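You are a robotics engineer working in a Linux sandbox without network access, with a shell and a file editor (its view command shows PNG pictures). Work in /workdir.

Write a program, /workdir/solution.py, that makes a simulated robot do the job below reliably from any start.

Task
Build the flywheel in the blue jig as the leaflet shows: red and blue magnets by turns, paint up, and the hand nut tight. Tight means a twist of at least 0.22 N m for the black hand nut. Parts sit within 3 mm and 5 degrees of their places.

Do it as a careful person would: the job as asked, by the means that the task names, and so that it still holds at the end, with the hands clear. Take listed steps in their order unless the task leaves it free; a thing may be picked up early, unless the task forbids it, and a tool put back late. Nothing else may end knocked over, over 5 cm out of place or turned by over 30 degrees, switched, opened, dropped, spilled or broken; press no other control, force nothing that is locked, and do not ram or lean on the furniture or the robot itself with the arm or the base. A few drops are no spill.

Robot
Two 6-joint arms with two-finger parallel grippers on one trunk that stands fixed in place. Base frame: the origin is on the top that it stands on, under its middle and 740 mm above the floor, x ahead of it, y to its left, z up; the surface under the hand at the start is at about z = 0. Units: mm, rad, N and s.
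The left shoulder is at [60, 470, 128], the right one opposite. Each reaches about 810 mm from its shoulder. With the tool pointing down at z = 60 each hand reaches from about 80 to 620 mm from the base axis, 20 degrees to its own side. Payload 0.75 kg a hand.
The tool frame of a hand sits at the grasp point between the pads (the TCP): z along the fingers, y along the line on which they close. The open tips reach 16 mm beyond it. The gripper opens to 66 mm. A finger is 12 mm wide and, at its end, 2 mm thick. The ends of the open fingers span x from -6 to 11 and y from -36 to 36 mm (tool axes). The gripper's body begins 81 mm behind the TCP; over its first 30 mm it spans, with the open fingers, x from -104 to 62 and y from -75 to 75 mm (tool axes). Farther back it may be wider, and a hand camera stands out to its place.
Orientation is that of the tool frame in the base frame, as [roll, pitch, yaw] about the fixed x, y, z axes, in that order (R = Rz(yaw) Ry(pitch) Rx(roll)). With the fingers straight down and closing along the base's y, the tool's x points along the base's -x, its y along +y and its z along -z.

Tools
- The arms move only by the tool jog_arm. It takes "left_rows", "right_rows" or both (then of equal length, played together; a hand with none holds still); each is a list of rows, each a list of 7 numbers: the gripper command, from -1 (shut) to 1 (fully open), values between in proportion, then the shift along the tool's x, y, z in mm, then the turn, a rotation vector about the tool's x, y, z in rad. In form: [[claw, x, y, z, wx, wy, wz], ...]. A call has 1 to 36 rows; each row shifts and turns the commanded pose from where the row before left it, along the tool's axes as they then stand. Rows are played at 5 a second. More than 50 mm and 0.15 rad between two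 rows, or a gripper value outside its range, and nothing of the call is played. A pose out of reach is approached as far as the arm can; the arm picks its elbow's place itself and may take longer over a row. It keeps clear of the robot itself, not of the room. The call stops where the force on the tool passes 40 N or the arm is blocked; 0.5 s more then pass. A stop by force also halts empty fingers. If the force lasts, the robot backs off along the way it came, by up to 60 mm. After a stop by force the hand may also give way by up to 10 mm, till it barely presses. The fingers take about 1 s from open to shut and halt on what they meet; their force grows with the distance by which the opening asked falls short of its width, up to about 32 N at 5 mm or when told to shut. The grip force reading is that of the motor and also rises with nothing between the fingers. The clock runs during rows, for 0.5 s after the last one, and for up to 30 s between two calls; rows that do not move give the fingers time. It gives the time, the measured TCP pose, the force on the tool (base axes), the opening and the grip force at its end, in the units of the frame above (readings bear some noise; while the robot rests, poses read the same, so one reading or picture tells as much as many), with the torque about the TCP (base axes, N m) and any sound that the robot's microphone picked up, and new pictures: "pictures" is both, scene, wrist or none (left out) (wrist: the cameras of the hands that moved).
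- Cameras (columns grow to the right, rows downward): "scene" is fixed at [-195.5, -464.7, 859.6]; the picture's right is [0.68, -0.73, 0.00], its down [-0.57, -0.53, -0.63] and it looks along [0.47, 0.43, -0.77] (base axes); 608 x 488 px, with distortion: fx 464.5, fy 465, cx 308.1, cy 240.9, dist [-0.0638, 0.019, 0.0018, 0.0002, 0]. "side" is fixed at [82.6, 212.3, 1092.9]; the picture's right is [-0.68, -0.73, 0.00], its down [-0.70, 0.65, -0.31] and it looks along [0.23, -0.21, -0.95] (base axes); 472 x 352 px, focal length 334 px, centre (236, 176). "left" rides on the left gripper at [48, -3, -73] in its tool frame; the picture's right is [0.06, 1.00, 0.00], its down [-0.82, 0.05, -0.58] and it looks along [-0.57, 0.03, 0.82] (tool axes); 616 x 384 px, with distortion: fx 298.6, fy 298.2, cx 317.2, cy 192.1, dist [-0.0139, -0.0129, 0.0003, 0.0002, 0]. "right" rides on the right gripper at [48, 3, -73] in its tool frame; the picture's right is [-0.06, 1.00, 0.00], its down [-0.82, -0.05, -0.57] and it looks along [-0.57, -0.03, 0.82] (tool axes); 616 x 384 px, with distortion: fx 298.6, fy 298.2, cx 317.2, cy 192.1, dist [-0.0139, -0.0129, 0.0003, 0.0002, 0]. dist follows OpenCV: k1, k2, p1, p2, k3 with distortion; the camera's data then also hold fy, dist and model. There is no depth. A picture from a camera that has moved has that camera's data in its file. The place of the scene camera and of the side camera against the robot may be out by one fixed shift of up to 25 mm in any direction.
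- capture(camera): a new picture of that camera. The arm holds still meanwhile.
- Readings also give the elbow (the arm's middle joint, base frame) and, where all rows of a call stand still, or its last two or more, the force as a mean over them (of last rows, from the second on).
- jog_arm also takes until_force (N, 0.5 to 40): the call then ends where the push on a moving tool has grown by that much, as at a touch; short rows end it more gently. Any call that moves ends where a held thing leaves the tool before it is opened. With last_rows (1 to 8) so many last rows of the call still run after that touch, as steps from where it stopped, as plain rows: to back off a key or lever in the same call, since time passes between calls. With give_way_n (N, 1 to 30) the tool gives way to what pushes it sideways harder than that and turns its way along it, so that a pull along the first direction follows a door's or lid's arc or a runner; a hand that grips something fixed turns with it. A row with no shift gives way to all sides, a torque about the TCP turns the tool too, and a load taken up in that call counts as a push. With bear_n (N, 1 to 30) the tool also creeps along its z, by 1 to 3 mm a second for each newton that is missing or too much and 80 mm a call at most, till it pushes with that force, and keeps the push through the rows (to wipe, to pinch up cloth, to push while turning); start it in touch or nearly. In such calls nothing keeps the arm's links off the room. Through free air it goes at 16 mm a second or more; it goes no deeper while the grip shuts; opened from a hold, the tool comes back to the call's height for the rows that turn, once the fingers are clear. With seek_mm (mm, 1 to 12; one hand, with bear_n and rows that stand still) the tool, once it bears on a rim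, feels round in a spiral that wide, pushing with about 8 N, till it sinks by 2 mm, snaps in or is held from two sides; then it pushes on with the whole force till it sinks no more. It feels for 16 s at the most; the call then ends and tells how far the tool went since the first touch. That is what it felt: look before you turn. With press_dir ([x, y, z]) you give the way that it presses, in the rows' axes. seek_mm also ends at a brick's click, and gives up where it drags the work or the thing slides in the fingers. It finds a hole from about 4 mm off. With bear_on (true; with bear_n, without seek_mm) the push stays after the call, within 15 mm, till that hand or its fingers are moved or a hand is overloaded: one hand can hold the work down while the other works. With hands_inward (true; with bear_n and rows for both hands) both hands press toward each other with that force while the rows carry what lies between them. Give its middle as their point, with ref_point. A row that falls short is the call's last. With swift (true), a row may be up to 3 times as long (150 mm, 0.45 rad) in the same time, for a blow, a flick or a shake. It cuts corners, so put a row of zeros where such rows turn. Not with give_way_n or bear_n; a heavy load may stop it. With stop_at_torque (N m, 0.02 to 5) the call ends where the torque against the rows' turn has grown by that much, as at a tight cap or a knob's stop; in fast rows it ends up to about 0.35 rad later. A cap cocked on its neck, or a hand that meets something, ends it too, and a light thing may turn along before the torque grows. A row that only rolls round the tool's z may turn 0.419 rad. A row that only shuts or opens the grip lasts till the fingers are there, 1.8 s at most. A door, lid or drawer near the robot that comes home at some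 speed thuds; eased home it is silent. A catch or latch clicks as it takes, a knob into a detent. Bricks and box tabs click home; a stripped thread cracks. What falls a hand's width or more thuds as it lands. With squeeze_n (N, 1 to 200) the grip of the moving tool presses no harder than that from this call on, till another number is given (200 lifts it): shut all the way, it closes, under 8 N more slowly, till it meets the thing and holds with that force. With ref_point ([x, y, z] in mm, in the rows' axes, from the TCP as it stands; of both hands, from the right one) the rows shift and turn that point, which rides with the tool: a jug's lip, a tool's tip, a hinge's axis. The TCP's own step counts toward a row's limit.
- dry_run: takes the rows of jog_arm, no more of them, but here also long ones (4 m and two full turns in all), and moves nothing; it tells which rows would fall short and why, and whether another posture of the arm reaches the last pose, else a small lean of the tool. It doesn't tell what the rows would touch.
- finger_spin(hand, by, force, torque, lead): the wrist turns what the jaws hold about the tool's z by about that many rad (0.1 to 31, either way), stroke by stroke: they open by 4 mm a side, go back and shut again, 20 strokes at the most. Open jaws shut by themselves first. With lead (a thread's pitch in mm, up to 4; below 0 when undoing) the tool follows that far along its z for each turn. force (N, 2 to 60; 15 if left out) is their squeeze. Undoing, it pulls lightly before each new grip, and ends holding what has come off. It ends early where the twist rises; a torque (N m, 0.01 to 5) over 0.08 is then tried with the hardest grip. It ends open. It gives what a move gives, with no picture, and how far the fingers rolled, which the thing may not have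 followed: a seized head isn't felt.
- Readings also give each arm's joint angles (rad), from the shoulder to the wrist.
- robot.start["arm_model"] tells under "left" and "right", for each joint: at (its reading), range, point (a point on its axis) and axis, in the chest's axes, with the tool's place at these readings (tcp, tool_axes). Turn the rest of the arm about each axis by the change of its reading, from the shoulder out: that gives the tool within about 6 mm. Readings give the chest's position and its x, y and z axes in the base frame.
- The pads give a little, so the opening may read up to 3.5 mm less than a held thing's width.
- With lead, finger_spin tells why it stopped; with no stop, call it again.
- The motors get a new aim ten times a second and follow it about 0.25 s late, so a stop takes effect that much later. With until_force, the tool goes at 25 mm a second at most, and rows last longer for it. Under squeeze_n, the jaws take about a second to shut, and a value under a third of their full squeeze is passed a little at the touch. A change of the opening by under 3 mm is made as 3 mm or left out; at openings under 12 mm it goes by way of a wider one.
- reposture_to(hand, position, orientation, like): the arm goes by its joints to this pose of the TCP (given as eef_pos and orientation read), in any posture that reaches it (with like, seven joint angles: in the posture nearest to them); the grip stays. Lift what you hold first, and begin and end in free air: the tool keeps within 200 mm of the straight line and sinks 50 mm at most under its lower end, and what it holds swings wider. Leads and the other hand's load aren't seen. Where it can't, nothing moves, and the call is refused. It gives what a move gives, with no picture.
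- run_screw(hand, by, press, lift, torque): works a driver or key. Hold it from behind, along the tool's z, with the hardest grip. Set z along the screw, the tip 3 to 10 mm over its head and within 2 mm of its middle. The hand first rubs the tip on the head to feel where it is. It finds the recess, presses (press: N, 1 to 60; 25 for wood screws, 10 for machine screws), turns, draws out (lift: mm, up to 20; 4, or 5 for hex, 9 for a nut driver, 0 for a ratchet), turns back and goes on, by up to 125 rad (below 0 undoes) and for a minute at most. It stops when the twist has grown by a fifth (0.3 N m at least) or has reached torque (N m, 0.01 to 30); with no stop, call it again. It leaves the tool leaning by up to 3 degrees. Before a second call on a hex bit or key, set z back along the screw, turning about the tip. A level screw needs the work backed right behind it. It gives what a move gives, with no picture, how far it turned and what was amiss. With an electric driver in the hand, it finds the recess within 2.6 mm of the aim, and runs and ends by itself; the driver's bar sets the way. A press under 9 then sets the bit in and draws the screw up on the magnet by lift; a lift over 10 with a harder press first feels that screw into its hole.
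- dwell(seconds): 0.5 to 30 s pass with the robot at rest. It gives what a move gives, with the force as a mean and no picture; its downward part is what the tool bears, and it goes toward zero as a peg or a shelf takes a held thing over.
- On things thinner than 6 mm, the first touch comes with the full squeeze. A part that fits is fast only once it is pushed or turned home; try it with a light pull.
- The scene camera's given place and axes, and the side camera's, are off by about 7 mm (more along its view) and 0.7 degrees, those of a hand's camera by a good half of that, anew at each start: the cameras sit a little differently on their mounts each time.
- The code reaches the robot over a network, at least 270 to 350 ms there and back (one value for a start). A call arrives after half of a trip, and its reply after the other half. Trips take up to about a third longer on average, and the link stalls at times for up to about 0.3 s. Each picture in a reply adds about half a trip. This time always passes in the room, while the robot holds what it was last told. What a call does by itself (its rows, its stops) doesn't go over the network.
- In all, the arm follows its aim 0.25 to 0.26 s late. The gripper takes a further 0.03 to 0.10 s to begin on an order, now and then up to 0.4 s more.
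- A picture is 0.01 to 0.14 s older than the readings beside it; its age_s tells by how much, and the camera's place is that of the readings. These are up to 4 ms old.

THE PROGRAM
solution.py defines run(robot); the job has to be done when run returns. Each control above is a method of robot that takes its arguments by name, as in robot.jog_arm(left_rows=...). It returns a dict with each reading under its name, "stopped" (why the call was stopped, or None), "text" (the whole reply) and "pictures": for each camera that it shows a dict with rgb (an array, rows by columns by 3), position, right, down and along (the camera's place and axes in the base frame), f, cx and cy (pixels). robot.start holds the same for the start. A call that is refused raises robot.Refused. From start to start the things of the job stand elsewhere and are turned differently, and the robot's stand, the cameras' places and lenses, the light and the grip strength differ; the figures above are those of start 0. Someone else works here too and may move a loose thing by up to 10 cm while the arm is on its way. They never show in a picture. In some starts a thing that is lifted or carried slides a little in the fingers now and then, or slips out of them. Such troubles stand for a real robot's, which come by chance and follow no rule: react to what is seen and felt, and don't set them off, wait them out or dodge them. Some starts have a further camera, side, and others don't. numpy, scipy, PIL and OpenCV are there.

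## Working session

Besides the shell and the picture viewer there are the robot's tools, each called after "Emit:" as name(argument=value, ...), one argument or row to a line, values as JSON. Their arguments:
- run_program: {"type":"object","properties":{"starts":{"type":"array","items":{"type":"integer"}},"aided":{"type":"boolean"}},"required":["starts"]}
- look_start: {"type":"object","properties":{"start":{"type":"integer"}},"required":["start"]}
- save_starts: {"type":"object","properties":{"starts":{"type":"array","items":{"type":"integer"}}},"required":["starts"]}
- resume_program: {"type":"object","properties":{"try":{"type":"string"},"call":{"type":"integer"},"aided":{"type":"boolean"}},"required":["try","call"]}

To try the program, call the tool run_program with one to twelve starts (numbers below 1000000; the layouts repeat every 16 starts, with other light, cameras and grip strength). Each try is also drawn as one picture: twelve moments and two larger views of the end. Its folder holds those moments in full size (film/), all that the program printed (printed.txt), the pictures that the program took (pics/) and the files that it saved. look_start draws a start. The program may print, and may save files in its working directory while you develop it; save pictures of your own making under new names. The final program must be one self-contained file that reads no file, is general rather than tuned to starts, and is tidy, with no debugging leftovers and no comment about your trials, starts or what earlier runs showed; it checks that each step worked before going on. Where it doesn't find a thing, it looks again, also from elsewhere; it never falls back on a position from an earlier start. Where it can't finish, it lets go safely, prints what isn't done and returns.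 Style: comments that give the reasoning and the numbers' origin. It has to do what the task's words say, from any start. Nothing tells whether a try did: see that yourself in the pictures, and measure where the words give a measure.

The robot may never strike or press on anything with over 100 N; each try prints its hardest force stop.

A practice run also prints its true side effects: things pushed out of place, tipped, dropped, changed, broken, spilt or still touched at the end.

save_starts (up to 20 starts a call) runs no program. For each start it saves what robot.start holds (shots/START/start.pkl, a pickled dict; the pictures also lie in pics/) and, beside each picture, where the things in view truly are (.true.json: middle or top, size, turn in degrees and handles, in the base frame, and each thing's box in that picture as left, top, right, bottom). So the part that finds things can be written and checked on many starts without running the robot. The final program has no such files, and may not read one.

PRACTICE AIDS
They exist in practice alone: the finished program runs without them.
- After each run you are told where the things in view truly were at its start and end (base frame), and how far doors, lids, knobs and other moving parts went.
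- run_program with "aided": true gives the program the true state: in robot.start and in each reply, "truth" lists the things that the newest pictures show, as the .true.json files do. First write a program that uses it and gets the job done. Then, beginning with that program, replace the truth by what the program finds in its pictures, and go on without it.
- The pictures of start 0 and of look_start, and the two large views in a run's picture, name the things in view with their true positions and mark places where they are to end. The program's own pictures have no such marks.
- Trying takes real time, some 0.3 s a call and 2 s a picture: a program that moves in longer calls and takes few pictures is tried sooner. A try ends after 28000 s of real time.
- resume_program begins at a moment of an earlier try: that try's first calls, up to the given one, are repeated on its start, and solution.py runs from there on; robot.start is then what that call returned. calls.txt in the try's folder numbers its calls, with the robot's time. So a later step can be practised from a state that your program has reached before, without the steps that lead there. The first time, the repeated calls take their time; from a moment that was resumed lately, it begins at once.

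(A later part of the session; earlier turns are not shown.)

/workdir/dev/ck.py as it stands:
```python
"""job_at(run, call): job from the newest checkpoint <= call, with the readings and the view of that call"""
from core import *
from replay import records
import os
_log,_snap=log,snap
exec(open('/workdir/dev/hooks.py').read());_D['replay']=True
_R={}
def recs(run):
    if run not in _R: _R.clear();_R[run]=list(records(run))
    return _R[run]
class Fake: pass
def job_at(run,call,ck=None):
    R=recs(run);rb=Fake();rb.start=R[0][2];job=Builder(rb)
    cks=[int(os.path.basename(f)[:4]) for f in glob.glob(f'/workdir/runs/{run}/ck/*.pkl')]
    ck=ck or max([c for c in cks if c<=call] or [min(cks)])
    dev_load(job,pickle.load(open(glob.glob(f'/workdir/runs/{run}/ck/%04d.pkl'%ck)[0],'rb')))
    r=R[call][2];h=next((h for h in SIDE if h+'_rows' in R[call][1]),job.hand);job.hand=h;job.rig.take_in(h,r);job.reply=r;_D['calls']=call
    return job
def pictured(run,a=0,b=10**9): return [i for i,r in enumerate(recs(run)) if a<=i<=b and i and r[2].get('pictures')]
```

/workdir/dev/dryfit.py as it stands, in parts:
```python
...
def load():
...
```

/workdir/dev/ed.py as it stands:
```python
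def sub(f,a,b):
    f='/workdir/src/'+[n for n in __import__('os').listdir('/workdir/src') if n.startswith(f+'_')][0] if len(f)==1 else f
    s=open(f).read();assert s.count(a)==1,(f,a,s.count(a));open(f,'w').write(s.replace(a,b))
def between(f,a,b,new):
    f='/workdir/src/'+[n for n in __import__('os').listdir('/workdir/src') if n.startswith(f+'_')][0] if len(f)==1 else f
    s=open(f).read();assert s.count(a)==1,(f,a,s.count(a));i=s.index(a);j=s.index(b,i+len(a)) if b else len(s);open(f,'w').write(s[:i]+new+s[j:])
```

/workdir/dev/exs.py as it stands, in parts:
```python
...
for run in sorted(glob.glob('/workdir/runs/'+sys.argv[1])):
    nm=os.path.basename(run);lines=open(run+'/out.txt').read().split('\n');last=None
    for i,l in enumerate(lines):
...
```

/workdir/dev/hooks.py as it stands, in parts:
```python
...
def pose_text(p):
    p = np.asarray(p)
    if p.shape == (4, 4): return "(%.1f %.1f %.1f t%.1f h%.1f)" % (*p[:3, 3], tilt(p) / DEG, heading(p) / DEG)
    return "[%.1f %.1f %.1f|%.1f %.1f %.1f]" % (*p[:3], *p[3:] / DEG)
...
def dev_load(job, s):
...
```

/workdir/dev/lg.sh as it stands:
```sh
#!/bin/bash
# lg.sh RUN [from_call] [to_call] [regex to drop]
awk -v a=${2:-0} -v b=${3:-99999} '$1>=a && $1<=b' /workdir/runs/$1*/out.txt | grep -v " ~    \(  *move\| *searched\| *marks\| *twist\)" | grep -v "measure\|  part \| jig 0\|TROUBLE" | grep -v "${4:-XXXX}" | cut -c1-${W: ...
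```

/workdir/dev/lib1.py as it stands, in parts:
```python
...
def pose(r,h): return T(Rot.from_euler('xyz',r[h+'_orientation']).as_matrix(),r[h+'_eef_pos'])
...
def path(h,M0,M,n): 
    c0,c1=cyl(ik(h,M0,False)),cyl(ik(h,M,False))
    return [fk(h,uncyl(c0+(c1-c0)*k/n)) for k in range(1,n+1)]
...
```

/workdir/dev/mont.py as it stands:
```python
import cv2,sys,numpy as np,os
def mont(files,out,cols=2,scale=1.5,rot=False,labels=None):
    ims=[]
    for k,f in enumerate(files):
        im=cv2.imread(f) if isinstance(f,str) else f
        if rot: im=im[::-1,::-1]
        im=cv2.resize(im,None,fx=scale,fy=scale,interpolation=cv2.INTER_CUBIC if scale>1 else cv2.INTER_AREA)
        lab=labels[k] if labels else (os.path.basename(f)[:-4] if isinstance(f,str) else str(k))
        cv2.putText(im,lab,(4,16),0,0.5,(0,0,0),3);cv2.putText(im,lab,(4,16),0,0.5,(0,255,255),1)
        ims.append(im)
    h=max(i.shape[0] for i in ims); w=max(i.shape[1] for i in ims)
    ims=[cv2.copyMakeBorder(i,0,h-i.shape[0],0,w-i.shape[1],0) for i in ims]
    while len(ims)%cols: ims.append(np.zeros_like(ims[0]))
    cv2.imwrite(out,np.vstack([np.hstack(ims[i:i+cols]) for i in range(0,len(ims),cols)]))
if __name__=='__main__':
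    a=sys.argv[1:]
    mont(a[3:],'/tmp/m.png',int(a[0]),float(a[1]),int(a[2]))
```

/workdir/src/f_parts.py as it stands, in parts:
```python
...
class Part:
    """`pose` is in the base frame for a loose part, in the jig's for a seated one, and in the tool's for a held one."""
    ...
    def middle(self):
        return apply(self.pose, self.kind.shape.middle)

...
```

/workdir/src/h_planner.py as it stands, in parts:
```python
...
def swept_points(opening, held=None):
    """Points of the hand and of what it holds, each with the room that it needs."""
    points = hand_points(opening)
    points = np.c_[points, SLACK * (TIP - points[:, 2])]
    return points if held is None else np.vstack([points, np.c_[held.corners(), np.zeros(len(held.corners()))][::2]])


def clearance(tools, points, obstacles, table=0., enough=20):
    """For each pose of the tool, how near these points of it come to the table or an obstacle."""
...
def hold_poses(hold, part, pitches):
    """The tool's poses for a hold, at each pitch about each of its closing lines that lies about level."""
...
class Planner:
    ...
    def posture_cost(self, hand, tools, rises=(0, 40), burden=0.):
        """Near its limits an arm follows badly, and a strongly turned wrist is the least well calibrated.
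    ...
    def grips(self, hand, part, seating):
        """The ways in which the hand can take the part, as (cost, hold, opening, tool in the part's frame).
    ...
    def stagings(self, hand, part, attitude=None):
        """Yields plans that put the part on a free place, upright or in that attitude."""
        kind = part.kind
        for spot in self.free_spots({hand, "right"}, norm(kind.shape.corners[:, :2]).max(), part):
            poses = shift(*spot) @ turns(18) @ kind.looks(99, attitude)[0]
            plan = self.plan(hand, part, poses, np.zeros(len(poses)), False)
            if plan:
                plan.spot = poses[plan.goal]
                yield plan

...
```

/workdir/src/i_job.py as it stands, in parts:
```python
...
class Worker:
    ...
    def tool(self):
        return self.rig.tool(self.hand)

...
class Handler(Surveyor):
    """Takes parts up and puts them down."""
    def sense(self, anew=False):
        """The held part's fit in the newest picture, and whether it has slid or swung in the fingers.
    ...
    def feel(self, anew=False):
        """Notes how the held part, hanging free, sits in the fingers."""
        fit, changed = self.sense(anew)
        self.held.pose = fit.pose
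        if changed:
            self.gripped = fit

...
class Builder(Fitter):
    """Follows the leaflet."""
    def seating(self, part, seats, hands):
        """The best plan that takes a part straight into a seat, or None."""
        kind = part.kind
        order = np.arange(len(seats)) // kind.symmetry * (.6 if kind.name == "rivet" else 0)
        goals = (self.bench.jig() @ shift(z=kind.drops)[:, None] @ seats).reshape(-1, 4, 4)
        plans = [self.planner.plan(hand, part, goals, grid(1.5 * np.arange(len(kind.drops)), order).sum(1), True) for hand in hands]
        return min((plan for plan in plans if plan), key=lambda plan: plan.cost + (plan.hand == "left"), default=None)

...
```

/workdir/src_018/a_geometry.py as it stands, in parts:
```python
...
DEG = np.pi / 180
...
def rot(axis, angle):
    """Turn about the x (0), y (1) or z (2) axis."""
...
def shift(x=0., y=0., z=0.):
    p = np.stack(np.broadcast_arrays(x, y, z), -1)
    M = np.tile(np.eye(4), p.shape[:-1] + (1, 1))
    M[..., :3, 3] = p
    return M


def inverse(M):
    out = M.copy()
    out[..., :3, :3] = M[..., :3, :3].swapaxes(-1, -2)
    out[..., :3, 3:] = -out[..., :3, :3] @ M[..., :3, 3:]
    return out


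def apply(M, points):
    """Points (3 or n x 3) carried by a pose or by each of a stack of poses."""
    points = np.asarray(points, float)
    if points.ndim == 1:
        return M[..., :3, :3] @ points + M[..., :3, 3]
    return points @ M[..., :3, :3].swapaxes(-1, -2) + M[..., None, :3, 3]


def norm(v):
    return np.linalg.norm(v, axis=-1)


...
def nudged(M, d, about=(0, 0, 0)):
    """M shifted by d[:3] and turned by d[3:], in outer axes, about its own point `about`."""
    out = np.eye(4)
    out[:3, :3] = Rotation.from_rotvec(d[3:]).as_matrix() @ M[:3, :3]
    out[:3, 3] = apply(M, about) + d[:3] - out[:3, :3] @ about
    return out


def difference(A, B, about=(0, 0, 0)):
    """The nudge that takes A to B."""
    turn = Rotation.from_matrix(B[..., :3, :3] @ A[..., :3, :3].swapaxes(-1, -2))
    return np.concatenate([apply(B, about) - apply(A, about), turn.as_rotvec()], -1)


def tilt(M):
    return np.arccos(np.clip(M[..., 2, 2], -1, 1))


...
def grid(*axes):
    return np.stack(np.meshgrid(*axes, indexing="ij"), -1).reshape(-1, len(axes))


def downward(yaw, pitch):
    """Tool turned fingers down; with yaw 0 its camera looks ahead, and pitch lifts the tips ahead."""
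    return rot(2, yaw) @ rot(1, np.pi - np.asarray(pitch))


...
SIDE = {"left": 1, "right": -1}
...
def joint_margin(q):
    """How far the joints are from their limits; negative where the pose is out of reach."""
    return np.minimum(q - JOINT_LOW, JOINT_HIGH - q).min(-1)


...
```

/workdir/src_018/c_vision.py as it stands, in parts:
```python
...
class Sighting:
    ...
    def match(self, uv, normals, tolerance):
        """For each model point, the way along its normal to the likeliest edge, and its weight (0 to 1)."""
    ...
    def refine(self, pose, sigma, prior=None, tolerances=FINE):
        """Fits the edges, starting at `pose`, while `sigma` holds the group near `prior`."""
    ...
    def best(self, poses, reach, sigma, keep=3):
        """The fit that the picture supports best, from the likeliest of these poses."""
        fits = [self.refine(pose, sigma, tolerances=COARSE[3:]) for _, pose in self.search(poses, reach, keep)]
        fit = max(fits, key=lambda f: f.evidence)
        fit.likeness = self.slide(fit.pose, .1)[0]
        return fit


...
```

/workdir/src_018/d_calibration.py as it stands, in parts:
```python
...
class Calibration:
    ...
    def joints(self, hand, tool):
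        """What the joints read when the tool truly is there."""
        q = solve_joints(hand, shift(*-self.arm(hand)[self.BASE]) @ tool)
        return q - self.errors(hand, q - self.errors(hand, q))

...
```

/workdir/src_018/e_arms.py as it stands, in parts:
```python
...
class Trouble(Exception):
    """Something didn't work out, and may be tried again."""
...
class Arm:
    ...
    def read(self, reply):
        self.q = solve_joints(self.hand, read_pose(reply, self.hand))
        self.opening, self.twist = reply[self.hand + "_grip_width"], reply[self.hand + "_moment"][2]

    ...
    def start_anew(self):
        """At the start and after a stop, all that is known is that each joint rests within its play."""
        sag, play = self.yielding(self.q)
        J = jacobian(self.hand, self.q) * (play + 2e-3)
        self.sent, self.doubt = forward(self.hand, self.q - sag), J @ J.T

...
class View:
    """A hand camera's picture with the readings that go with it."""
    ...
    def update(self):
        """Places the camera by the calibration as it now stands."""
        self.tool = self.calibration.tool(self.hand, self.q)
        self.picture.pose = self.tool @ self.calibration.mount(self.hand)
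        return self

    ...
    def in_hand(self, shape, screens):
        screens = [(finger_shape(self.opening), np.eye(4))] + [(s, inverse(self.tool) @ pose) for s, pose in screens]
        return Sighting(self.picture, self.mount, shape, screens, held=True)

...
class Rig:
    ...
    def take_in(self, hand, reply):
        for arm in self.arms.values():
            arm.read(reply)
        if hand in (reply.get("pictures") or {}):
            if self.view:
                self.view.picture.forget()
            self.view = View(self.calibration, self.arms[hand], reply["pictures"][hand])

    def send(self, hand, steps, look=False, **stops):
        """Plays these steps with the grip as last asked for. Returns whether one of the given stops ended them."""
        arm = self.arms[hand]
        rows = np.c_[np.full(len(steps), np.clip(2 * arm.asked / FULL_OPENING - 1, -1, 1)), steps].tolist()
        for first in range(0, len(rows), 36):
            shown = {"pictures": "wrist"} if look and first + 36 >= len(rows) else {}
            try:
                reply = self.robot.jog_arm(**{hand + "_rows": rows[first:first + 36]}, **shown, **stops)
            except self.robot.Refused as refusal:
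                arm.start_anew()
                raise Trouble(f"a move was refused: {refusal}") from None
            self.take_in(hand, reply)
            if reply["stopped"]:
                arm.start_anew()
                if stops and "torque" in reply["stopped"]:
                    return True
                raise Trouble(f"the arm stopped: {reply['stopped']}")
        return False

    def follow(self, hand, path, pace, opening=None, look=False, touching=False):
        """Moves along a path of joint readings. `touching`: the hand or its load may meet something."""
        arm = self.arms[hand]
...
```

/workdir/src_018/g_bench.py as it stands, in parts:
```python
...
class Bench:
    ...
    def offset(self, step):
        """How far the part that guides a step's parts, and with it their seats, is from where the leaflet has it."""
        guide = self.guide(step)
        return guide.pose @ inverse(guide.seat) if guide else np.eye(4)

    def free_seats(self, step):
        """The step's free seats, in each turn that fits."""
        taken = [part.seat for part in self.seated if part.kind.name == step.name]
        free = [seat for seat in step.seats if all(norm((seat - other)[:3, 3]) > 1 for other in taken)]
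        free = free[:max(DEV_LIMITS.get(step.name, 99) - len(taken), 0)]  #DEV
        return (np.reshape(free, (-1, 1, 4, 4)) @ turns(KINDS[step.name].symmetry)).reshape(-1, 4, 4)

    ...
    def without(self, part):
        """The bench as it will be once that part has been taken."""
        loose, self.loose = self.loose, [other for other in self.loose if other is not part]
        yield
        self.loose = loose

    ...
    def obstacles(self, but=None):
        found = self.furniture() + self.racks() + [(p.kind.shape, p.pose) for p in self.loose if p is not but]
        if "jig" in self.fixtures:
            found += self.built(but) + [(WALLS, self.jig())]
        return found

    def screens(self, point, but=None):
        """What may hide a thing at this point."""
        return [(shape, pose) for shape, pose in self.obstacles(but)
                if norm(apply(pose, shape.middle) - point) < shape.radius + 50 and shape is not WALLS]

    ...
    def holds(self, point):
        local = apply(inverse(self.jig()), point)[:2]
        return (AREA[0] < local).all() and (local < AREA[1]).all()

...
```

```bash
cd /workdir/dev; export OMP_NUM_THREADS=1; cat core.py; cat > /tmp/t1.py <<'E'
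from ck import *
import time
job=job_at('018_start109',326)
b=job.bench;step=STEPS[5]
part=[p for p in b.loose if p.kind.name=='blue magnet'][0];print(pose_text(part.pose),[ (p.kind.name,pose_text(p.pose)) for p in b.loose])
seats=b.offset(step)@b.free_seats(step);print([pose_text(s) for s in seats], pose_text(b.jig()))
for hand in SIDE:
    g=job.planner.grips(hand,part,False);print(hand,len(g),sorted((round(c,1),round(180-tilt(part.pose@G)/DEG),round(180-tilt(G)/DEG)) for c,h,o,G in g)[-8:])
    for plan in islice(job.planner.stagings(hand,part),5):
        with b.without(part): on=job.seating(Part(part.kind,plan.spot),seats,SIDE)
        print('  ',round(plan.cost,1),pose_text(plan.spot),on and round(on.cost,1))
E
python3 - < /tmp/t1.py
```

```text
import glob,sys,pickle,time
sys.path.insert(0,'/workdir/dev')
DEV_LIMITS={}
def log(*a,**k): pass
def snap(*a,**k): pass
for _f in sorted(glob.glob('/workdir/src/[a-z]_*.py')): exec(compile(''.join('\n' if l.rstrip().endswith('#FINAL') else l for l in open(_f)),_f,'exec'))
from mont import mont
np.set_printoptions(precision=2,suppress=True,linewidth=190)
RUNS={s:glob.glob(f'/workdir/runs/00[67]_start{s}/log.pkl')[0] for s in range(16)}
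def load(run):
    d=pickle.load(open(RUNS[run] if isinstance(run,int) else glob.glob(f'/workdir/runs/{run}*/log.pkl')[0],'rb'))
    return d if isinstance(d,dict) else dict(log=d)
def overlay(items,scale=3,crop=True,pad=10,gamma=1):
    """items: (sighting, pose[, colour])"""
    pic=items[0][0].picture;im=cv2.resize((255*(pic.rgb[...,::-1]/255.)**gamma).astype(np.uint8),None,fx=scale,fy=scale,interpolation=cv2.INTER_CUBIC);U=[]
    for it in items:
        s,pose=it[:2];uv=s.drawn(pose,s.edges(pose))[0];U.append((uv+.5)*scale-.5)
        for u,ok in zip(U[-1],s.usable(uv)):
            if abs(u).max()<1e4 and ok: cv2.circle(im,(int(round(u[0])),int(round(u[1]))),1,it[2] if len(it)>2 else (0,0,255),-1)
    if crop and sum(map(len,U)):
        U=np.vstack(U);x0,y0=np.maximum(U.min(0)-pad*scale,0).astype(int);x1,y1=np.maximum(U.max(0)+pad*scale,0).astype(int)
        if im[y0:y1,x0:x1].size: im=im[y0:y1,x0:x1]
    return np.ascontiguousarray(im[::-1,::-1])
def tiles(ims,out='/tmp/m.png',cols=6,size=300,labels=None):
    mont([cv2.resize(i,None,fx=size/max(i.shape[:2]),fy=size/max(i.shape[:2]),interpolation=cv2.INTER_AREA) for i in ims],out,cols,1,labels=labels)
def reading(r,hand):
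    M=np.eye(4);M[:3,:3]=Rotation.from_euler('xyz',r[hand+'_orientation']).as_matrix();M[:3,3]=r[hand+'_eef_pos'];return M
def prepared(s):
    d=pickle.load(open(f'/tmp/prep{s}.pkl','rb'))
    for v in d['views']: v['p']=p=Picture(v['data']);p.pose=v['cam'];p.free=v['free']
    return d
(173.5 -23.5 3.0 t90.0 h-100.0) [('bar', '(481.6 -23.5 -0.0 t0.0 h40.6)'), ('nut', '(517.3 -366.5 -0.0 t0.0 h30.0)'), ('liner', '(558.3 285.6 -0.0 t0.0 h0.0)'), ('blue magnet', '(173.5 -23.5 3.0 t90.0 h-100.0)')]
['(34.1 34.4 35.5 t0.0 h45.5)'] (320.7 -41.0 0.0 t0.0 h-0.1)
left 33 [(np.float64(2.9), 30, 120), (np.float64(3.1), 22, 68), (np.float64(3.3), 34, 124), (np.float64(3.6), 34, 124), (np.float64(4.2), 38, 128), (np.float64(5.1), 42, 132), (np.float64(5.9), 46, 136), (np.float64(7.9), 50, 140)]
right 22 [(np.float64(2.7), 30, 120), (np.float64(3.7), 34, 124), (np.float64(3.9), 30, 60), (np.float64(4.0), 14, 76), (np.float64(4.0), 18, 72), (np.float64(4.0), 22, 68), (np.float64(4.0), 26, 64), (np.float64(4.6), 30, 60)]
```

```bash
cd /workdir/dev; export OMP_NUM_THREADS=1; grep -n "def hand_points" -B32 -A22 ../src/b_shapes.py | cut -d- -f2- | cut -c1-160 | grep -v '^\s*$'; python3 - <<'E'
from ck import *
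job=job_at('018_start109',326)
b=job.bench
part=[p for p in b.loose if p.kind.name=='blue magnet'][0]
hold=part.kind.holds[1];tools=hold_poses(hold,part,np.arange(-50,51,4)*DEG)
for T in tools:
    G=inverse(part.pose)@T
    if 180-tilt(G)/DEG<66:
        obs=b.obstacles(but=part)
        print(round(180-tilt(T)/DEG),T[:3,0],job.planner.posture_cost('right',T[None]),clearance(T[None],swept_points(42.7),[],table=-3),np.array([clearance(T[None],swept_points(42.7),[o],table=-100)[0] for o in obs+[(part.kind.shape,part.pose)]]).round(0).clip(-9,20))
E
```

```text
PAD_MIDDLE = (PAD_NEAR + PAD_FAR) / 2
FULL_OPENING = 66.
def finger_point(opening, side, near, outer, back):
    """A point `back` mm from the tip; `near` (the camera's side) and `outer` run from 0 to 1 across the blade."""
    x = near * (PAD_NEAR + NEAR_SLOPE * back) + (1 - near) * (PAD_FAR - FAR_SLOPE * back)
    y = outer * (TIP_THICKNESS + OUTER_SLOPE * back) + (1 - outer) * INNER_SLOPE * back
    return np.stack([x, side * (opening / 2 - .12 + y), TIP - back], -1)
def finger_shape(opening):
    solids, edges, y = [], [], opening / 2 - .12
    for s in (-1, 1):
        solids.append(([(0, 0, 1, TIP), (0, 0, -1, 66), (1, 0, NEAR_SLOPE, PAD_NEAR + NEAR_SLOPE * TIP),
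                        (-1, 0, FAR_SLOPE, FAR_SLOPE * TIP - PAD_FAR), (0, -s, -INNER_SLOPE, -y - INNER_SLOPE * TIP),
                        (0, s, OUTER_SLOPE, y + TIP_THICKNESS + OUTER_SLOPE * TIP)], ANY_RADIUS))
        solids.append(block(-40, 27.5, *sorted((s * (y + 5), s * (y + 60))), -66, -36))  # the finger's root
        edges += [line(finger_point(opening, s, 0, 0, 0), finger_point(opening, s, 1, 0, 0), 1),
                  line(finger_point(opening, s, 0, 0, 0), finger_point(opening, s, 0, 0, 45), 2),
                  line(finger_point(opening, s, 1, 1, 0), finger_point(opening, s, 1, 1, 35), 2)]
    return Shape(solids, edges)
def finger_hulls(opening):
    """Corners of convex bodies round what the camera sees of the fingers: a blade and a root each."""
    for side in (-1, 1):
        yield finger_point(opening, side, *grid([0, 1], [0, 1], [0, 66]).T)
        yield np.vstack([grid([-30, 27.5], side * (opening / 2 + np.array([8, 60])), [-55, -36]),
                         [finger_point(opening, side, near, 1, 28) for near in (0, 1)]])
277:def hand_points(opening):
    """Points all over the hand, for collisions. The body is a cross of the fingers' rail and
    the cameras' brackets, which spans what the robot's description says."""
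    backs = [0, 2.5, 5, 8, 12, 16, 21, 27, 34, 42, 52, 66]
    blades = finger_point(opening, *grid([-1, 1], [0, .33, .67, 1], [0, 1], backs).T)
    roots = grid([-40, -18, 5, 27.5], np.outer([-1, 1], opening / 2 + np.array([6, 24, 42])).ravel(), [-36, -58])
    rail, brackets = grid([-24, 0, 24], range(-75, 76, 25), [-81, -115]), grid([-104, -78, -50, 45, 62], [-30, 0, 30], [-81, -115])
    housings = np.vstack([grid([-135, -80], [-25, 25], [-112, -150]), grid([35, 66], [-22, 22], [-62])])
    wrist = grid([-45, 0, 45], [-45, 0, 45], [-160, -200, -240])
    return np.vstack([blades, roots, rail, brackets, housings, wrist])
26 [0.16 0.89 0.44] [1.84] [3.8] [20. 20. 20. 20. 20. 20. 20. 20. 20. 20. 20. 20. 15. 20. 20. 20. 20. 20. 20. 20. 20. 20. 20. 20. 20. 20. 20. 20. 20. 20.  4.]
30 [0.15 0.85 0.5 ] [2.05] [3.8] [20. 20. 20. 20. 20. 20. 20. 20. 20. 20. 20. 20. 15. 20. 20. 20. 20. 20. 20. 20. 20. 20. 20. 20. 20. 20. 20. 20. 20. 20.  4.]
34 [0.14 0.82 0.56] [inf] [3.8] [20. 20. 20. 20. 20. 20. 20. 20. 20. 20. 20. 20. 15. 20. 20. 20. 20. 20. 20. 20. 20. 20. 20. 20. 20. 20. 20. 20. 20. 20.  4.]
38 [0.14 0.78 0.62] [inf] [3.8] [20. 20. 20. 20. 20. 20. 20. 20. 20. 20. 20. 20. 13. 20. 20. 20. 20. 20. 20. 20. 20. 20. 20. 20. 20. 20. 20. 20. 20. 20.  4.]
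42 [0.13 0.73 0.67] [inf] [0.6] [20. 20. 20. 20. 20. 20. 20. 20. 20. 20. 20. 20. 12. 20. 20. 20. 20. 20. 20. 20. 20. 20. 20. 20. 20. 20. 20. 20. 20. 20.  4.]
46 [0.12 0.68 0.72] [inf] [-11.68] [20. 20. 20. 20. 20. 20. 20. 20. 20. 20. 20. 20. 13. 20. 20. 20. 20. 20. 20. 20. 20. 20. 20. 20. 20. 20. 20. 20. 20. 20.  4.]
50 [0.11 0.63 0.77] [inf] [-24.51] [20. 20. 20. 20. 20. 20. 20. 20. 20. 20. 20. 20. 13. 20. 20. 20. 20. 20. 20. 20. 20. 20. 20. 20. 20. 20. 20. 20. 20. 20.  4.]
50 [-0.11 -0.63 -0.77] [inf] [3.8] [20. 20. 20. 20. 20. 20. 20. 20. 20. 20. 20. 20. 13. 20. 20. 20. 20. 20. 20. 20. 20. 20. 20. 20. 20. 20. 20. 20. 20. 20.  4.]
46 [-0.12 -0.68 -0.72] [inf] [3.8] [20. 20. 20. 20. 20. 20. 20. 20. 20. 20. 20. 20. 13. 20. 20. 20. 20. 20. 20. 20. 20. 20. 20. 20. 20. 20. 20. 20. 20. 20.  4.]
42 [-0.13 -0.73 -0.67] [inf] [3.8] [20. 20. 20. 20. 20. 20. 20. 20. 20. 20. 20. 20. 13. 20. 20. 20. 20. 20. 20. 20. 20. 20. 20. 20. 20. 20. 20. 20. 20. 20.  4.]
38 [-0.14 -0.78 -0.62] [inf] [3.8] [20. 20. 20. 20. 20. 20. 20. 20. 20. 20. 20. 20. 13. 20. 20. 20. 20. 20. 20. 20. 20. 20. 20. 20. 20. 20. 20. 20. 20. 20.  4.]
34 [-0.14 -0.82 -0.56] [inf] [3.8] [20. 20. 20. 20. 20. 20. 20. 20. 20. 20. 20. 20. 16. 20. 20. 20. 20. 20. 20. 20. 20. 20. 20. 20. 20. 20. 20. 20. 20. 20.  4.]
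30 [-0.15 -0.85 -0.5 ] [1.4] [3.8] [20. 20. 20. 20. 20. 20. 20. 20. 20. 20. 20. 20. 19. 20. 20. 20. 20. 20. 20. 20. 20. 20. 20. 20. 20. 20. 20. 20. 20. 20.  4.]
26 [-0.16 -0.89 -0.44] [0.51] [3.8] [20. 20. 20. 20. 20. 20. 20. 20. 20. 20. 20. 20. 20. 20. 20. 20. 20. 20. 20. 20. 20. 20. 20. 20. 20. 20. 20. 20. 20. 20.  4.]
```

```bash
cd /workdir/dev; export OMP_NUM_THREADS=1; sed -n '/^def downward/,$p' ../src/a_geometry.py | grep -v '^\s*$' | cut -c1-170 | head -75; python3 - <<'E'
from ck import *
job=job_at('018_start109',326)
b=job.bench
part=[p for p in b.loose if p.kind.name=='blue magnet'][0]
hold=part.kind.holds[1];tools=hold_poses(hold,part,np.arange(-50,51,8)*DEG)
for T in tools:
    G=inverse(part.pose)@T
    if 180-tilt(G)/DEG<66:
        q=job.rig.calibration.joints('right',T);print(round(180-tilt(T)/DEG),q,joint_margin(q))
E
```

```text
def downward(yaw, pitch):
    """Tool turned fingers down; with yaw 0 its camera looks ahead, and pitch lifts the tips ahead."""
    return rot(2, yaw) @ rot(1, np.pi - np.asarray(pitch))
# -------------------------------------------------------------- kinematics
# Link lengths and joint ranges are those of robot.start["arm_model"].
SIDE = {"left": 1, "right": -1}
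SHOULDER = {hand: np.array([60., 470. * side, 128.]) for hand, side in SIDE.items()}
AXES = (2, 1, 1, 2, 1, 2)
LINKS = shift(*np.array([[0, 0, 0], [0, 0, 0], [59.55, 0, 300], [0, 0, 200], [0, 0, 100], [0, 0, 200]]).T)
UPPER_ARM, ELBOW_OFFSET = np.hypot(59.55, 300), np.arctan2(59.55, 300)
FOREARM, HAND_LENGTH = 300., 200.
# The wrist's pitch is kept positive and off its singularity, so that there is one posture per pose.
JOINT_LOW = np.array([-3.054, -1.815, ELBOW_OFFSET + .1, -1.9, .15, -3.054])
JOINT_HIGH = np.array([3.054, 1.222, 3.107, 1.9, 2.199, 3.054])
def joint_frames(hand, q):
    """The frame of each joint, from the shoulder out. The last is the tool's."""
    M, frames = shift(*SHOULDER[hand]), []
    for j in range(6):
        M = M @ LINKS[j] @ rot(AXES[j], q[..., j])
        frames.append(M)
    return np.stack(frames, -3)
def forward(hand, q):
    return joint_frames(hand, q)[..., 5, :, :]
def two_links(r, z):
    """Shoulder and elbow angles, elbow up, for a wrist r out and z up from the shoulder."""
    bend = np.arccos(np.clip((r * r + z * z - UPPER_ARM ** 2 - FOREARM ** 2) / (2 * UPPER_ARM * FOREARM), -1, 1))
    lead = np.arctan2(FOREARM * np.sin(bend), UPPER_ARM + FOREARM * np.cos(bend))
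    return np.arctan2(r, z) - lead - ELBOW_OFFSET, bend + ELBOW_OFFSET
def solve_joints(hand, M):
    wrist = M[..., :3, 3] - HAND_LENGTH * M[..., :3, 2] - SHOULDER[hand]
    q1 = np.arctan2(wrist[..., 1], wrist[..., 0])
    q2, q3 = two_links(norm(wrist[..., :2]), wrist[..., 2])
    W = rot(1, -q2 - q3) @ rot(2, -q1) @ M
    return np.stack([q1, q2, q3, np.arctan2(W[..., 1, 2], W[..., 0, 2]), tilt(W),
                     np.arctan2(W[..., 2, 1], -W[..., 2, 0])], -1)
def joint_margin(q):
    """How far the joints are from their limits; negative where the pose is out of reach."""
    return np.minimum(q - JOINT_LOW, JOINT_HIGH - q).min(-1)
def to_polar(q):
    """Joints as wrist bearing, radius and height plus three hand angles. Moves that are
    straight in these keep the hand upright and in reach, and never wind the wrist."""
    upper, fore = q[..., 1] + ELBOW_OFFSET, q[..., 1] + q[..., 2]
    return np.stack([q[..., 0], UPPER_ARM * np.sin(upper) + FOREARM * np.sin(fore),
                     UPPER_ARM * np.cos(upper) + FOREARM * np.cos(fore),
                     q[..., 3], fore + q[..., 4], q[..., 5]], -1)
def from_polar(c):
    q2, q3 = two_links(c[..., 1], c[..., 2])
    return np.stack([c[..., 0], q2, q3, c[..., 3], c[..., 4] - q2 - q3, c[..., 5]], -1)
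# Rough masses (kg) of such an arm's links, each with its joint and its middle in that joint's frame.
MASSES = ((1, (30, 0, 206), .8), (2, (0, 0, 105), .32), (3, (0, 0, 50), .41),
          (4, (0, 0, 40), .11), (5, (-15, 0, -115), .75))
def joint_axes(frames):
    return np.stack([frames[..., j, :3, AXES[j]] for j in range(6)], -2)
def jacobian(hand, q):
    """The tool's nudge for a turn of each joint."""
    frames = joint_frames(hand, q)
    axes = joint_axes(frames)
    return np.c_[np.cross(axes, frames[5, :3, 3] - frames[:, :3, 3]), axes].T
def weight_torques(hand, q, masses=MASSES):
    """What the arm's own weight, or a load, puts on each joint, in N m. Sag and friction grow with it."""
    frames = joint_frames(hand, q)
    axes, torques = joint_axes(frames), np.zeros(q.shape)
    for link, middle, mass in masses:
        lever = apply(frames[..., link, :, :], middle)[..., None, :] - frames[..., :3, 3]
        turning = lever[..., 0] * axes[..., 1] - lever[..., 1] * axes[..., 0]
        torques += 9.81e-3 * mass * turning * (np.arange(6) <= link)
    return torques
30 [1.29 0.25 2.13 0.22 0.25 2.81] 0.10459018353243585
38 [1.28 0.24 2.23 1.38 0.07 1.64] -0.07641875251721386
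46 [1.28 0.25 2.32 2.79 0.25 0.23] -0.8866946005203458
50 [ 1.27  0.26  2.34  2.86  0.34 -2.99] -0.9641884846670692
42 [ 1.28  0.24  2.25  2.38  0.11 -2.5 ] -0.4799665446319916
34 [ 1.29  0.24  2.15  0.37  0.17 -0.49] 0.0212392867637336
26 [ 1.3   0.27  2.04  0.12  0.39 -0.24] 0.23550261387075758
```

```bash
cd /workdir/dev; export OMP_NUM_THREADS=1; python3 - <<'E'
from ed import *
sub('h','''            plan = self.plan(hand, part, poses, np.zeros(len(poses)), False)
''','''            # A part on its side is stood up by a hand that leans halfway toward its top, and the arm has to allow that.
            rising = shift(*spot) @ downward(np.arctan2(-poses[:, 1, 2], -poses[:, 0, 2]), 48 * DEG)
            costs = np.zeros(len(poses)) if attitude is None else 3 * self.posture_cost(hand, rising)
            plan = self.plan(hand, part, poses, costs, False)
''')
sub('e','''            if reply["stopped"]:
                arm.start_anew()
                if stops and "torque" in reply["stopped"]:
                    return True
                raise Trouble(f"the arm stopped: {reply['stopped']}")
''','''            if reply["stopped"]:
                arm.start_anew()
                if stops and "torque" in reply["stopped"]:
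                    return True
                raise Trouble(f"the arm stopped: {reply['stopped']}")
            if "out of reach" in reply["text"]:
                arm.start_anew()
                raise Trouble("the arm fell short")
''')
E
W=120 ./lg.sh 018_start109 250 267 "grip\|guide\|at \[\|depth\|sink\|over\|hub\|red\|fit" | head -30;  python3 - <<'E'
from ck import *
run='018_start109';ims=[];lab=[]
for n in pictured(run,252,278):
    job=job_at(run,n,ck=max(c for c in [int(os.path.basename(f)[:4]) for f in glob.glob(f'/workdir/runs/{run}/ck/*.pkl')] if c<=max(n,254)))
    held=job.held
    if held is None: continue
    s=job.rig.view.update().in_hand(held.kind.shape,job.bench.screens(apply(job.tool(),held.middle())))
    loose=np.array([1,.3,1,2*DEG,3*DEG,3*DEG]);f=s.refine(held.pose,loose/2,None,COARSE[3:])
    pads=shift(PAD_MIDDLE,0,TIP-3);t=time.time()
    o=s.best([pads@shift(z=z)@rot(1,a*DEG)@inverse(pads)@held.pose for a,z in grid(range(-36,37,6),[0,2.5,5])],4,loose)
    print(n,'%.2f %.0f | %.2f %.0f'%(f.support,f.evidence,o.support,o.evidence),pose_text(difference(held.pose,o.pose,held.kind.shape.middle)),'%.2fs'%(time.time()-t))
E
```

```text
251 870 ~       truth blue magnet [309.0, -258.0, 17.0] yaw 0.0 tilt 1
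252 872 ~       truth blue magnet [308.0, -257.0, 38.0] yaw 0.0 tilt 9
252 872    feel 0.62 1.00 [-0.9 -0.0 0.0|-2.2 -0.2 -2.3] *
252 872    deliver ('cost 1.9', '(34.2 34.2 35.5 t0.0 h45.0)')
253 877 ~       truth blue magnet [355.0, -3.0, 83.0] yaw 42.0 tilt 10
253 877    feel 0.62 1.00 [-0.1 0.1 0.1|-0.5 0.0 0.2] 
254 879 ~       truth blue magnet [354.0, -4.0, 76.0] yaw 43.0 tilt 10
254 879    feel 0.66 1.00 [0.1 -0.0 -0.0|0.5 0.4 -0.3] 
255 881 ~       truth blue magnet [354.0, -6.0, 69.0] yaw 43.0 tilt 11
255 881 ~       truth blue magnet [353.0, -74.0, 48.0] yaw -45.0 tilt 0
255 881    feel 0.51 1.00 [0.0 0.0 -0.1|-0.5 0.2 -0.3] 
256 883 ~       truth blue magnet [353.0, -6.0, 75.0] yaw 43.0 tilt 12
256 883    feel 0.49 1.00 [-0.0 0.0 -0.1|-0.2 -0.3 0.0] 
257 886 ~       truth blue magnet [353.0, -6.0, 69.0] yaw 44.0 tilt 12
257 886    feel 0.48 1.00 [-0.0 -0.0 -0.2|0.2 -0.4 0.3] 
258 888 ~       truth blue magnet [352.0, -5.0, 73.0] yaw 43.0 tilt 12
258 888    feel 0.47 1.00 [-0.1 -0.0 -0.0|0.1 -0.8 0.4] 
259 891 ~       truth blue magnet [354.0, -6.0, 68.0] yaw 44.0 tilt 16
259 891    feel 0.38 1.00 [0.2 0.0 0.2|0.1 0.5 0.0] 
260 893 ~       truth blue magnet [351.0, -4.0, 76.0] yaw 43.0 tilt 17
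260 893 ~       truth blue magnet [352.0, -74.0, 48.0] yaw -45.0 tilt 0
260 893    feel 0.40 1.00 [0.2 0.1 -0.2|-0.5 0.0 1.7] 
261 896 ~       truth blue magnet [354.0, -6.0, 64.0] yaw 45.0 tilt 27
261 896    feel 0.43 1.00 [0.0 0.0 0.2|0.6 0.7 0.3] 
262 898 ~       truth blue magnet [354.0, -6.0, 64.0] yaw 45.0 tilt 28
262 898    feel 0.38 1.00 [-0.0 0.1 0.3|0.9 0.7 0.7] 
263 901    feel 0.36 1.00 [-0.0 0.1 0.3|0.9 0.9 0.7] 
264 904 ~       truth blue magnet [350.0, -5.0, 78.0] yaw 45.0 tilt 28
264 904    feel 0.39 1.00 [-0.1 0.1 0.2|0.7 0.5 0.4] 
265 906 ~       truth blue magnet [352.0, -4.0, 67.0] yaw 46.0 tilt 28
252 0.63 19 | 0.72 15 [-0.8 0.5 6.2|-1.6 -10.8 1.9] 0.16s
253 0.62 18 | 0.77 14 [-2.9 0.3 3.8|1.1 -23.1 1.0] 0.22s
254 0.66 20 | 0.76 15 [0.3 0.5 3.4|0.1 -10.8 1.4] 0.22s
255 0.51 12 | 0.64 9 [-2.9 0.7 3.8|-1.1 -23.3 0.1] 0.22s
256 0.49 10 | 0.67 11 [-2.6 0.6 3.6|-0.1 -22.4 0.7] 0.23s
257 0.48 10 | 0.55 8 [-2.2 0.8 -0.9|-0.1 -28.8 0.1] 0.22s
258 0.47 10 | 0.64 10 [-2.6 0.7 3.7|-0.8 -22.1 0.6] 0.23s
259 0.39 5 | 0.51 6 [-3.1 1.1 1.3|-2.9 -30.9 0.3] 0.23s
260 0.41 6 | 0.48 11 [4.2 1.7 6.8|-1.4 3.1 1.6] 0.27s
261 0.42 6 | 0.50 6 [-1.0 2.2 5.7|-1.4 -11.7 1.2] 0.29s
262 0.46 8 | 0.37 2 [-1.7 2.5 2.3|-1.5 -10.8 -2.9] 0.25s
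263 0.47 8 | 0.42 4 [-0.4 2.5 3.0|-1.3 -13.4 -0.4] 0.26s
264 0.47 9 | 0.44 8 [3.2 2.0 4.3|-1.8 0.7 0.9] 0.22s
265 0.52 12 | 0.59 16 [0.1 0.6 1.6|-2.6 7.2 0.7] 0.24s
266 0.39 5 | 0.66 14 [-2.4 0.8 3.4|-0.5 -21.1 3.7] 0.23s
267 0.51 11 | 0.60 15 [-0.1 0.6 1.7|-2.8 6.9 -0.0] 0.25s
268 0.38 4 | 0.48 6 [0.2 1.9 5.4|-1.8 -6.1 1.3] 0.25s
269 0.37 4 | 0.50 7 [0.3 1.9 4.8|-1.7 -6.4 1.8] 0.26s
270 0.48 10 | 0.43 7 [0.2 1.1 4.4|-0.1 2.8 -1.0] 0.24s
271 0.44 8 | 0.42 8 [3.9 2.0 4.0|-2.1 3.5 -1.8] 0.25s
272 0.45 9 | 0.46 9 [-0.5 0.3 1.5|-1.1 6.5 -0.2] 0.24s
273 0.39 5 | 0.53 14 [2.6 2.5 4.6|-2.7 0.7 -1.1] 0.23s
274 0.42 7 | 0.73 12 [-3.4 0.1 4.8|0.8 -22.0 3.5] 0.24s
275 0.42 6 | 0.52 7 [-0.1 1.7 3.1|-2.3 -10.4 -0.1] 0.25s
276 0.42 6 | 0.54 7 [-0.6 1.7 3.4|-2.3 -11.6 0.0] 0.27s
277 0.44 7 | 0.55 8 [-1.4 1.2 -1.0|-1.7 -10.4 0.2] 0.27s
278 0.37 4 | 0.46 10 [3.2 1.6 4.6|-3.3 2.4 0.2] 0.26s
```

```bash
cd /workdir/dev; export OMP_NUM_THREADS=1; W=130 ./lg.sh 018_start109 247 252 "guide\|hub\|red" | head -30;  python3 - <<'E'
from ck import *
run='018_start109';ims=[];lab=[]
for n in (238,248,249,252,253,258,264,281):
    R=recs(run)
    if not R[n][2].get('pictures'): n+=1
    if not R[n][2].get('pictures'): continue
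    im=R[n][2]['pictures']['right']['rgb'][::-1,::-1,::-1]
    ims.append(np.ascontiguousarray(im[40:260,190:410]));lab.append(str(n))
mont(ims,'/tmp/m.png',4,1.8,labels=lab)
E
```

```text
247 859    check seated 0.67 = 0.79 0.85, 1.00 [1.1 0.8 0.3|0.0 -0.0 1.5] proud 0.64 = 0.79 0.82 [0.2 -0.8 2.3|-1.0 -0.4 2.0]
247 859 PART blue magnet 0.67 (311.4 -270.0 -0.0 t0.0 h0.0) ('right', 1.8)
248 864    fit blue magnet 0.61 = 0.79 0.77, 1.00 (310.9 -259.2 5.7 t0.1 h0.3) [-0.5 10.7 5.7|-0.0 -0.1 0.3]
248 864    plan cost 1.5 lean 0 opening 16.2 goal 0
249 866    fit blue magnet 0.60 = 0.80 0.76, 1.00 (310.9 -259.3 6.1 t0.1 h0.3) [-0.0 -0.1 0.4|0.0 -0.0 -0.0]
250 868    at [ 0.1  -0.19  0.33]
250 868    at [ 0.1  -0.19  0.33]
251 870 ~       truth blue magnet [309.0, -258.0, 17.0] yaw 0.0 tilt 1
251 870    grip 5.0 of 6.2
252 872 ~       truth blue magnet [308.0, -257.0, 38.0] yaw 0.0 tilt 9
252 872    feel 0.62 1.00 [-0.9 -0.0 0.0|-2.2 -0.2 -2.3] *
252 872    deliver ('cost 1.9', '(34.2 34.2 35.5 t0.0 h45.0)')
```

View /tmp/m.png

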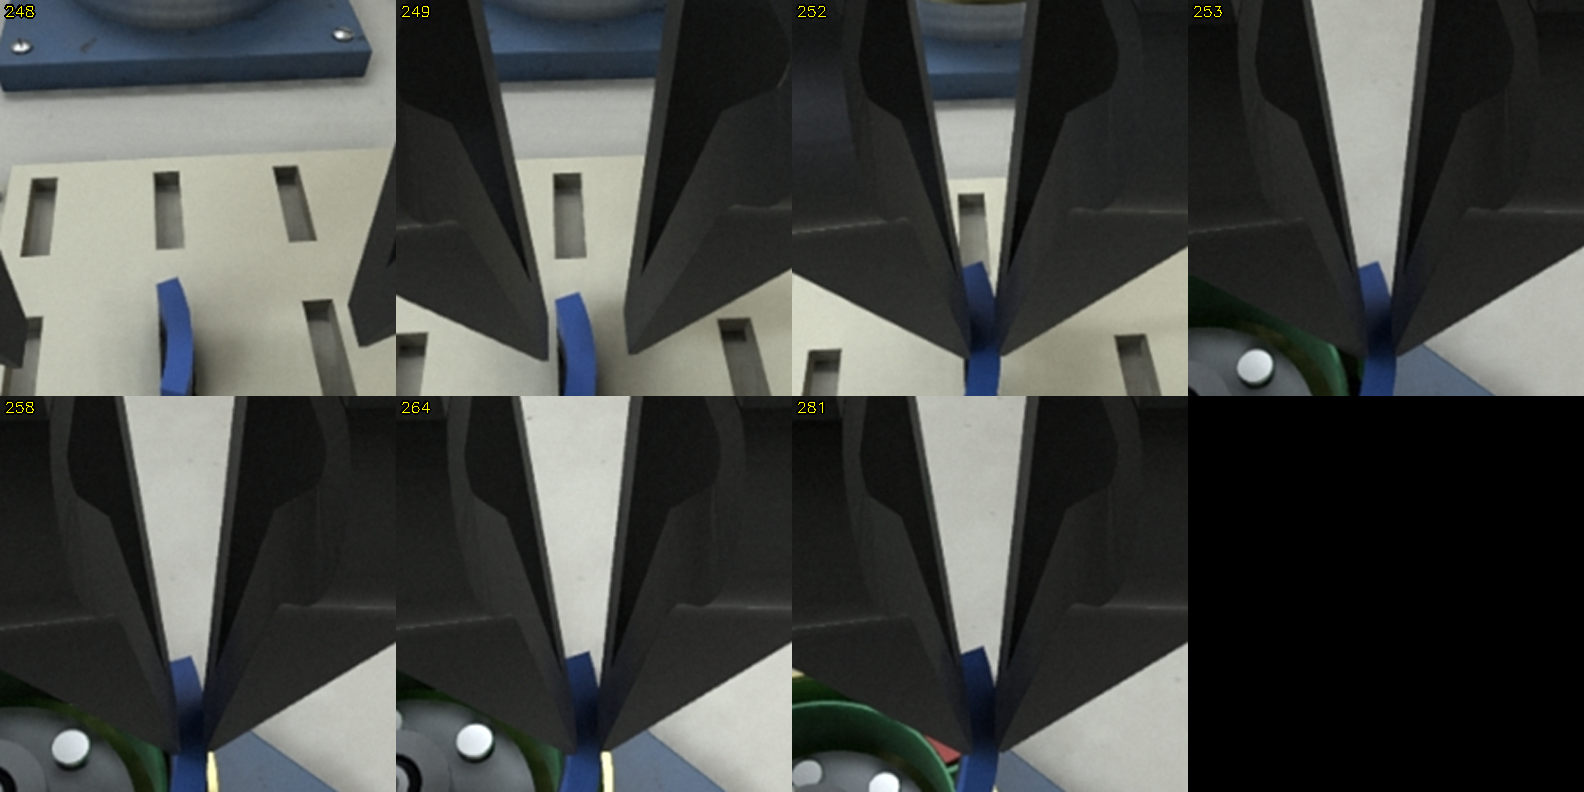

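```bash
cd /workdir/dev; export OMP_NUM_THREADS=1; nproc; free -g | head -2; ls ../runs | tr '\n' ' ' | sed 's/_start/:/g' | cut -c1-1500; python3 - <<'E'
from ck import *
R=recs('018_start109');t=[x for x in R[252][2]['truth'] if 'blue' in x['name']] if 'truth' in R[252][2] else None
print(t)
E
```

```text
1
               total        used        free      shared  buff/cache   available
Mem:               3           0           2           0           0           3
002:0 003:0 004:0 005:0 006:1 006:14 006:2 006:3 006:4 006:5 007:0 007:10 007:11 007:12 007:13 007:15 007:6 007:7 007:8 007:9 008:0 008:1 008:3 008:5 009:0 009:1 009:3 010:0 011:0 011:10 011:12 011:8 012:0 012:12 012:14 013:0 013:10 013:12 013:15 013:8 014:0 014:10 014:11 014:12 014:8 014:9 015:0 015:10 015:12 015:13 015:8 016:0 016:13 016:8 017:100 017:101 017:102 017:103 017:104 017:109 017:110 017:111 017:96 017:97 017:98 017:99 018:100 018:101 018:102 018:103 018:104 018:109 018:110 018:111 018:96 018:97 018:98 018:99 019:0 020:0 020:1 020:2 020:3 021:1 021:2 
[{'name': 'blue magnet', 'centre': [220.0, -267.0, 5.0], 'size': [8.0, 33.0, 24.0], 'yaw': -21.0, 'tilt': 90, 'foot_top_z': [-2.0, 11.0]}, {'name': 'blue magnet', 'centre': [308.0, -257.0, 38.0], 'size': [8.0, 33.0, 24.0], 'yaw': 0.0, 'tilt': 9, 'foot_top_z': [24.0, 53.0]}, {'name': 'blue magnet', 'centre': [354.0, -73.0, 48.0], 'size': [8.0, 33.0, 24.0], 'yaw': -44.0, 'tilt': 0, 'foot_top_z': [36.0, 60.0]}]
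```

```bash
cd /workdir/dev; export OMP_NUM_THREADS=1; cat > feelset.py <<'E'
"""collects the in-hand pictures of small parts, by episode, with the truth"""
from ck import *
import re
out=[]
for run in sorted(glob.glob('/workdir/runs/018_*')):
    nm=os.path.basename(run);lines=open(run+'/out.txt').read().split('\n');ep=None
    cks=sorted(int(os.path.basename(f)[:4]) for f in glob.glob(run+'/ck/*.pkl'));R=recs(nm);eps=[];lastgrip=0
    for l in lines:
        m=re.match(r'(\d+) \d+    grip ',l)
        if m: ep=dict(grip=int(m[1]),feels=[]);eps.append(ep)
        m=re.match(r'(\d+) \d+    feel (\S+) \S+ \[(.*)\] ?(\*?)',l)
        if m and ep: ep['feels'].append((int(m[1]),float(m[2]),np.array(m[3].replace('|',' ').split(),float)))
    for ep in eps:
        if not ep['feels'] or ep['feels'][0][0] not in cks: continue
        n0=ep['feels'][0][0];job=job_at(nm,n0,ck=n0);held=job.held
        if not held or held.kind.large or held.kind.name=='nut': continue
        d=ep['feels'][0][2].copy();d[3:]*=DEG;pose0=nudged(held.pose,-d,held.kind.shape.middle) if ep['feels'][0][1]>.35 else held.pose
        def truth(n,at):
            T=[t for t in R[n][2].get('truth',[]) if held.kind.name in t['name'] and 'rack' not in t['name']]
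            t=min(T,key=lambda t:norm(np.array(t['centre'])-at),default=None)
            return t if t and norm(np.array(t['centre'])-at)<14 else None
        frames=[]
        for n,sup,_ in ep['feels'][:14]:
            job.rig.take_in(job.hand,R[n][2]);v=job.rig.view.update();at=apply(v.tool,held.middle())
            frames.append(dict(n=n,data=v.data,q=v.q,opening=v.opening,tool=v.tool,truth=truth(n,at),sup=sup))
        out.append((nm,n0,pose0,frames))
pickle.dump(out,open('/tmp/feelset.pkl','wb'));print(len(out),sum(len(e[3]) for e in out))
E
time python3 feelset.py; ls -la /tmp/feelset.pkl
```

```text
153 710
-rw-r--r-- 1 agent agent 504563183 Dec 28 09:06 /tmp/feelset.pkl
real	0m6.175s
user	0m3.039s
sys	0m2.823s
```

```bash
cd /workdir/dev; export OMP_NUM_THREADS=1; cat > feeleval.py <<'E'
"""feeleval.py KIND: runs Handler.feel over the recorded episodes; tilt errors against the truth"""
from ck import *
import ck as _ck, core
EP=pickle.load(open('/tmp/feelset.pkl','rb'))
def evaluate(kind,sense=None,show=6):
    errs=[];bad=[];t0=time.time()
    for nm,n0,pose0,frames in EP:
        job=Builder.__new__(Builder);job.rig=Fake();job.rig.arms={h:Fake() for h in SIDE};job.rig.calibration=Fake()
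        st=pickle.load(open(f'/workdir/runs/{nm}/ck/%04d.pkl'%n0,'rb'))
        if 'start' not in _S: _S['start']=recs(nm)[0][2]
        rb=Fake();rb.start=_S['start'];job=Builder(rb);dev_load(job,st)
        if kind not in job.held.kind.name: continue
        job.held.pose=pose0;job.gripped=Fit(pose0,np.ones(1))
        if sense: job.sense=sense.__get__(job)
        E=[]
        for k,f in enumerate(frames):
            arm=job.rig.arms[job.hand];arm.q,arm.opening=f['q'],f['opening'];job.rig.view=View(job.rig.calibration,arm,f['data'])
            job.feel(anew=k==0);P=f['tool']@job.held.pose
            if f['truth']: E.append((f['n'],tilt(P)/DEG-f['truth']['tilt'],apply(P,job.held.kind.shape.middle)[2]-f['truth']['centre'][2]))
        errs+=E
        if E and max(abs(e[1]) for e in E)>show: bad.append(nm[9:]+' '+' '.join('%d:%.0f/%.0f'%e for e in E[:9]))
    e=np.abs(np.array(errs)[:,1]);print(kind,len(e),'tilt err mean %.2f; >4: %d >8: %d >15: %d'%(e.mean(),(e>4).sum(),(e>8).sum(),(e>15).sum()),'%.0fs'%(time.time()-t0))
    return bad
_S={}
if __name__=='__main__':
    for k in sys.argv[1:]: print('\n'.join(evaluate(k)))
E
python3 feeleval.py magnet rivet
```

```text
Traceback (most recent call last):
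  File "/workdir/dev/feeleval.py", line 26, in <module>
    for k in sys.argv[1:]: print('\n'.join(evaluate(k)))
                                           ~~~~~~~~^^^
  File "/workdir/dev/feeleval.py", line 18, in evaluate
    job.feel(anew=k==0);P=f['tool']@job.held.pose
    ~~~~~~~~^^^^^^^^^^^
  File "/workdir/src/i_job.py", line 269, in feel
    fit, changed = self.sense(anew)
                   ~~~~~~~~~~^^^^^^
  File "/workdir/src/i_job.py", line 260, in sense
    log("    searched %.2f %.0f vs %.2f %.0f" % (other.support, other.evidence, fit.support, fit.evidence), pose_text(difference(held.pose, other.pose, kind.shape.middle)), level=2)  #DEV
                                                                                                            ^^^^^^^^^
NameError: name 'pose_text' is not defined
```

```bash
cd /workdir/dev; export OMP_NUM_THREADS=1; cat >> ck.py <<'E'
import core as _core
_core.pose_text=pose_text
E
python3 feeleval.py magnet rivet
```

```text
magnet 311 tilt err mean 1.23; >4: 15 >8: 13 >15: 7 37s
109 252:-7/8 253:-10/6 254:-9/7 255:-10/7 256:-11/6 257:-12/6 258:-11/6 259:-15/6 260:-16/7
rivet 366 tilt err mean 0.92; >4: 6 >8: 5 >15: 5 25s
104 129:-0/0 131:1/-1 132:26/0 135:26/-0 137:-28/-2
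99 220:22/2 221:-26/1
```

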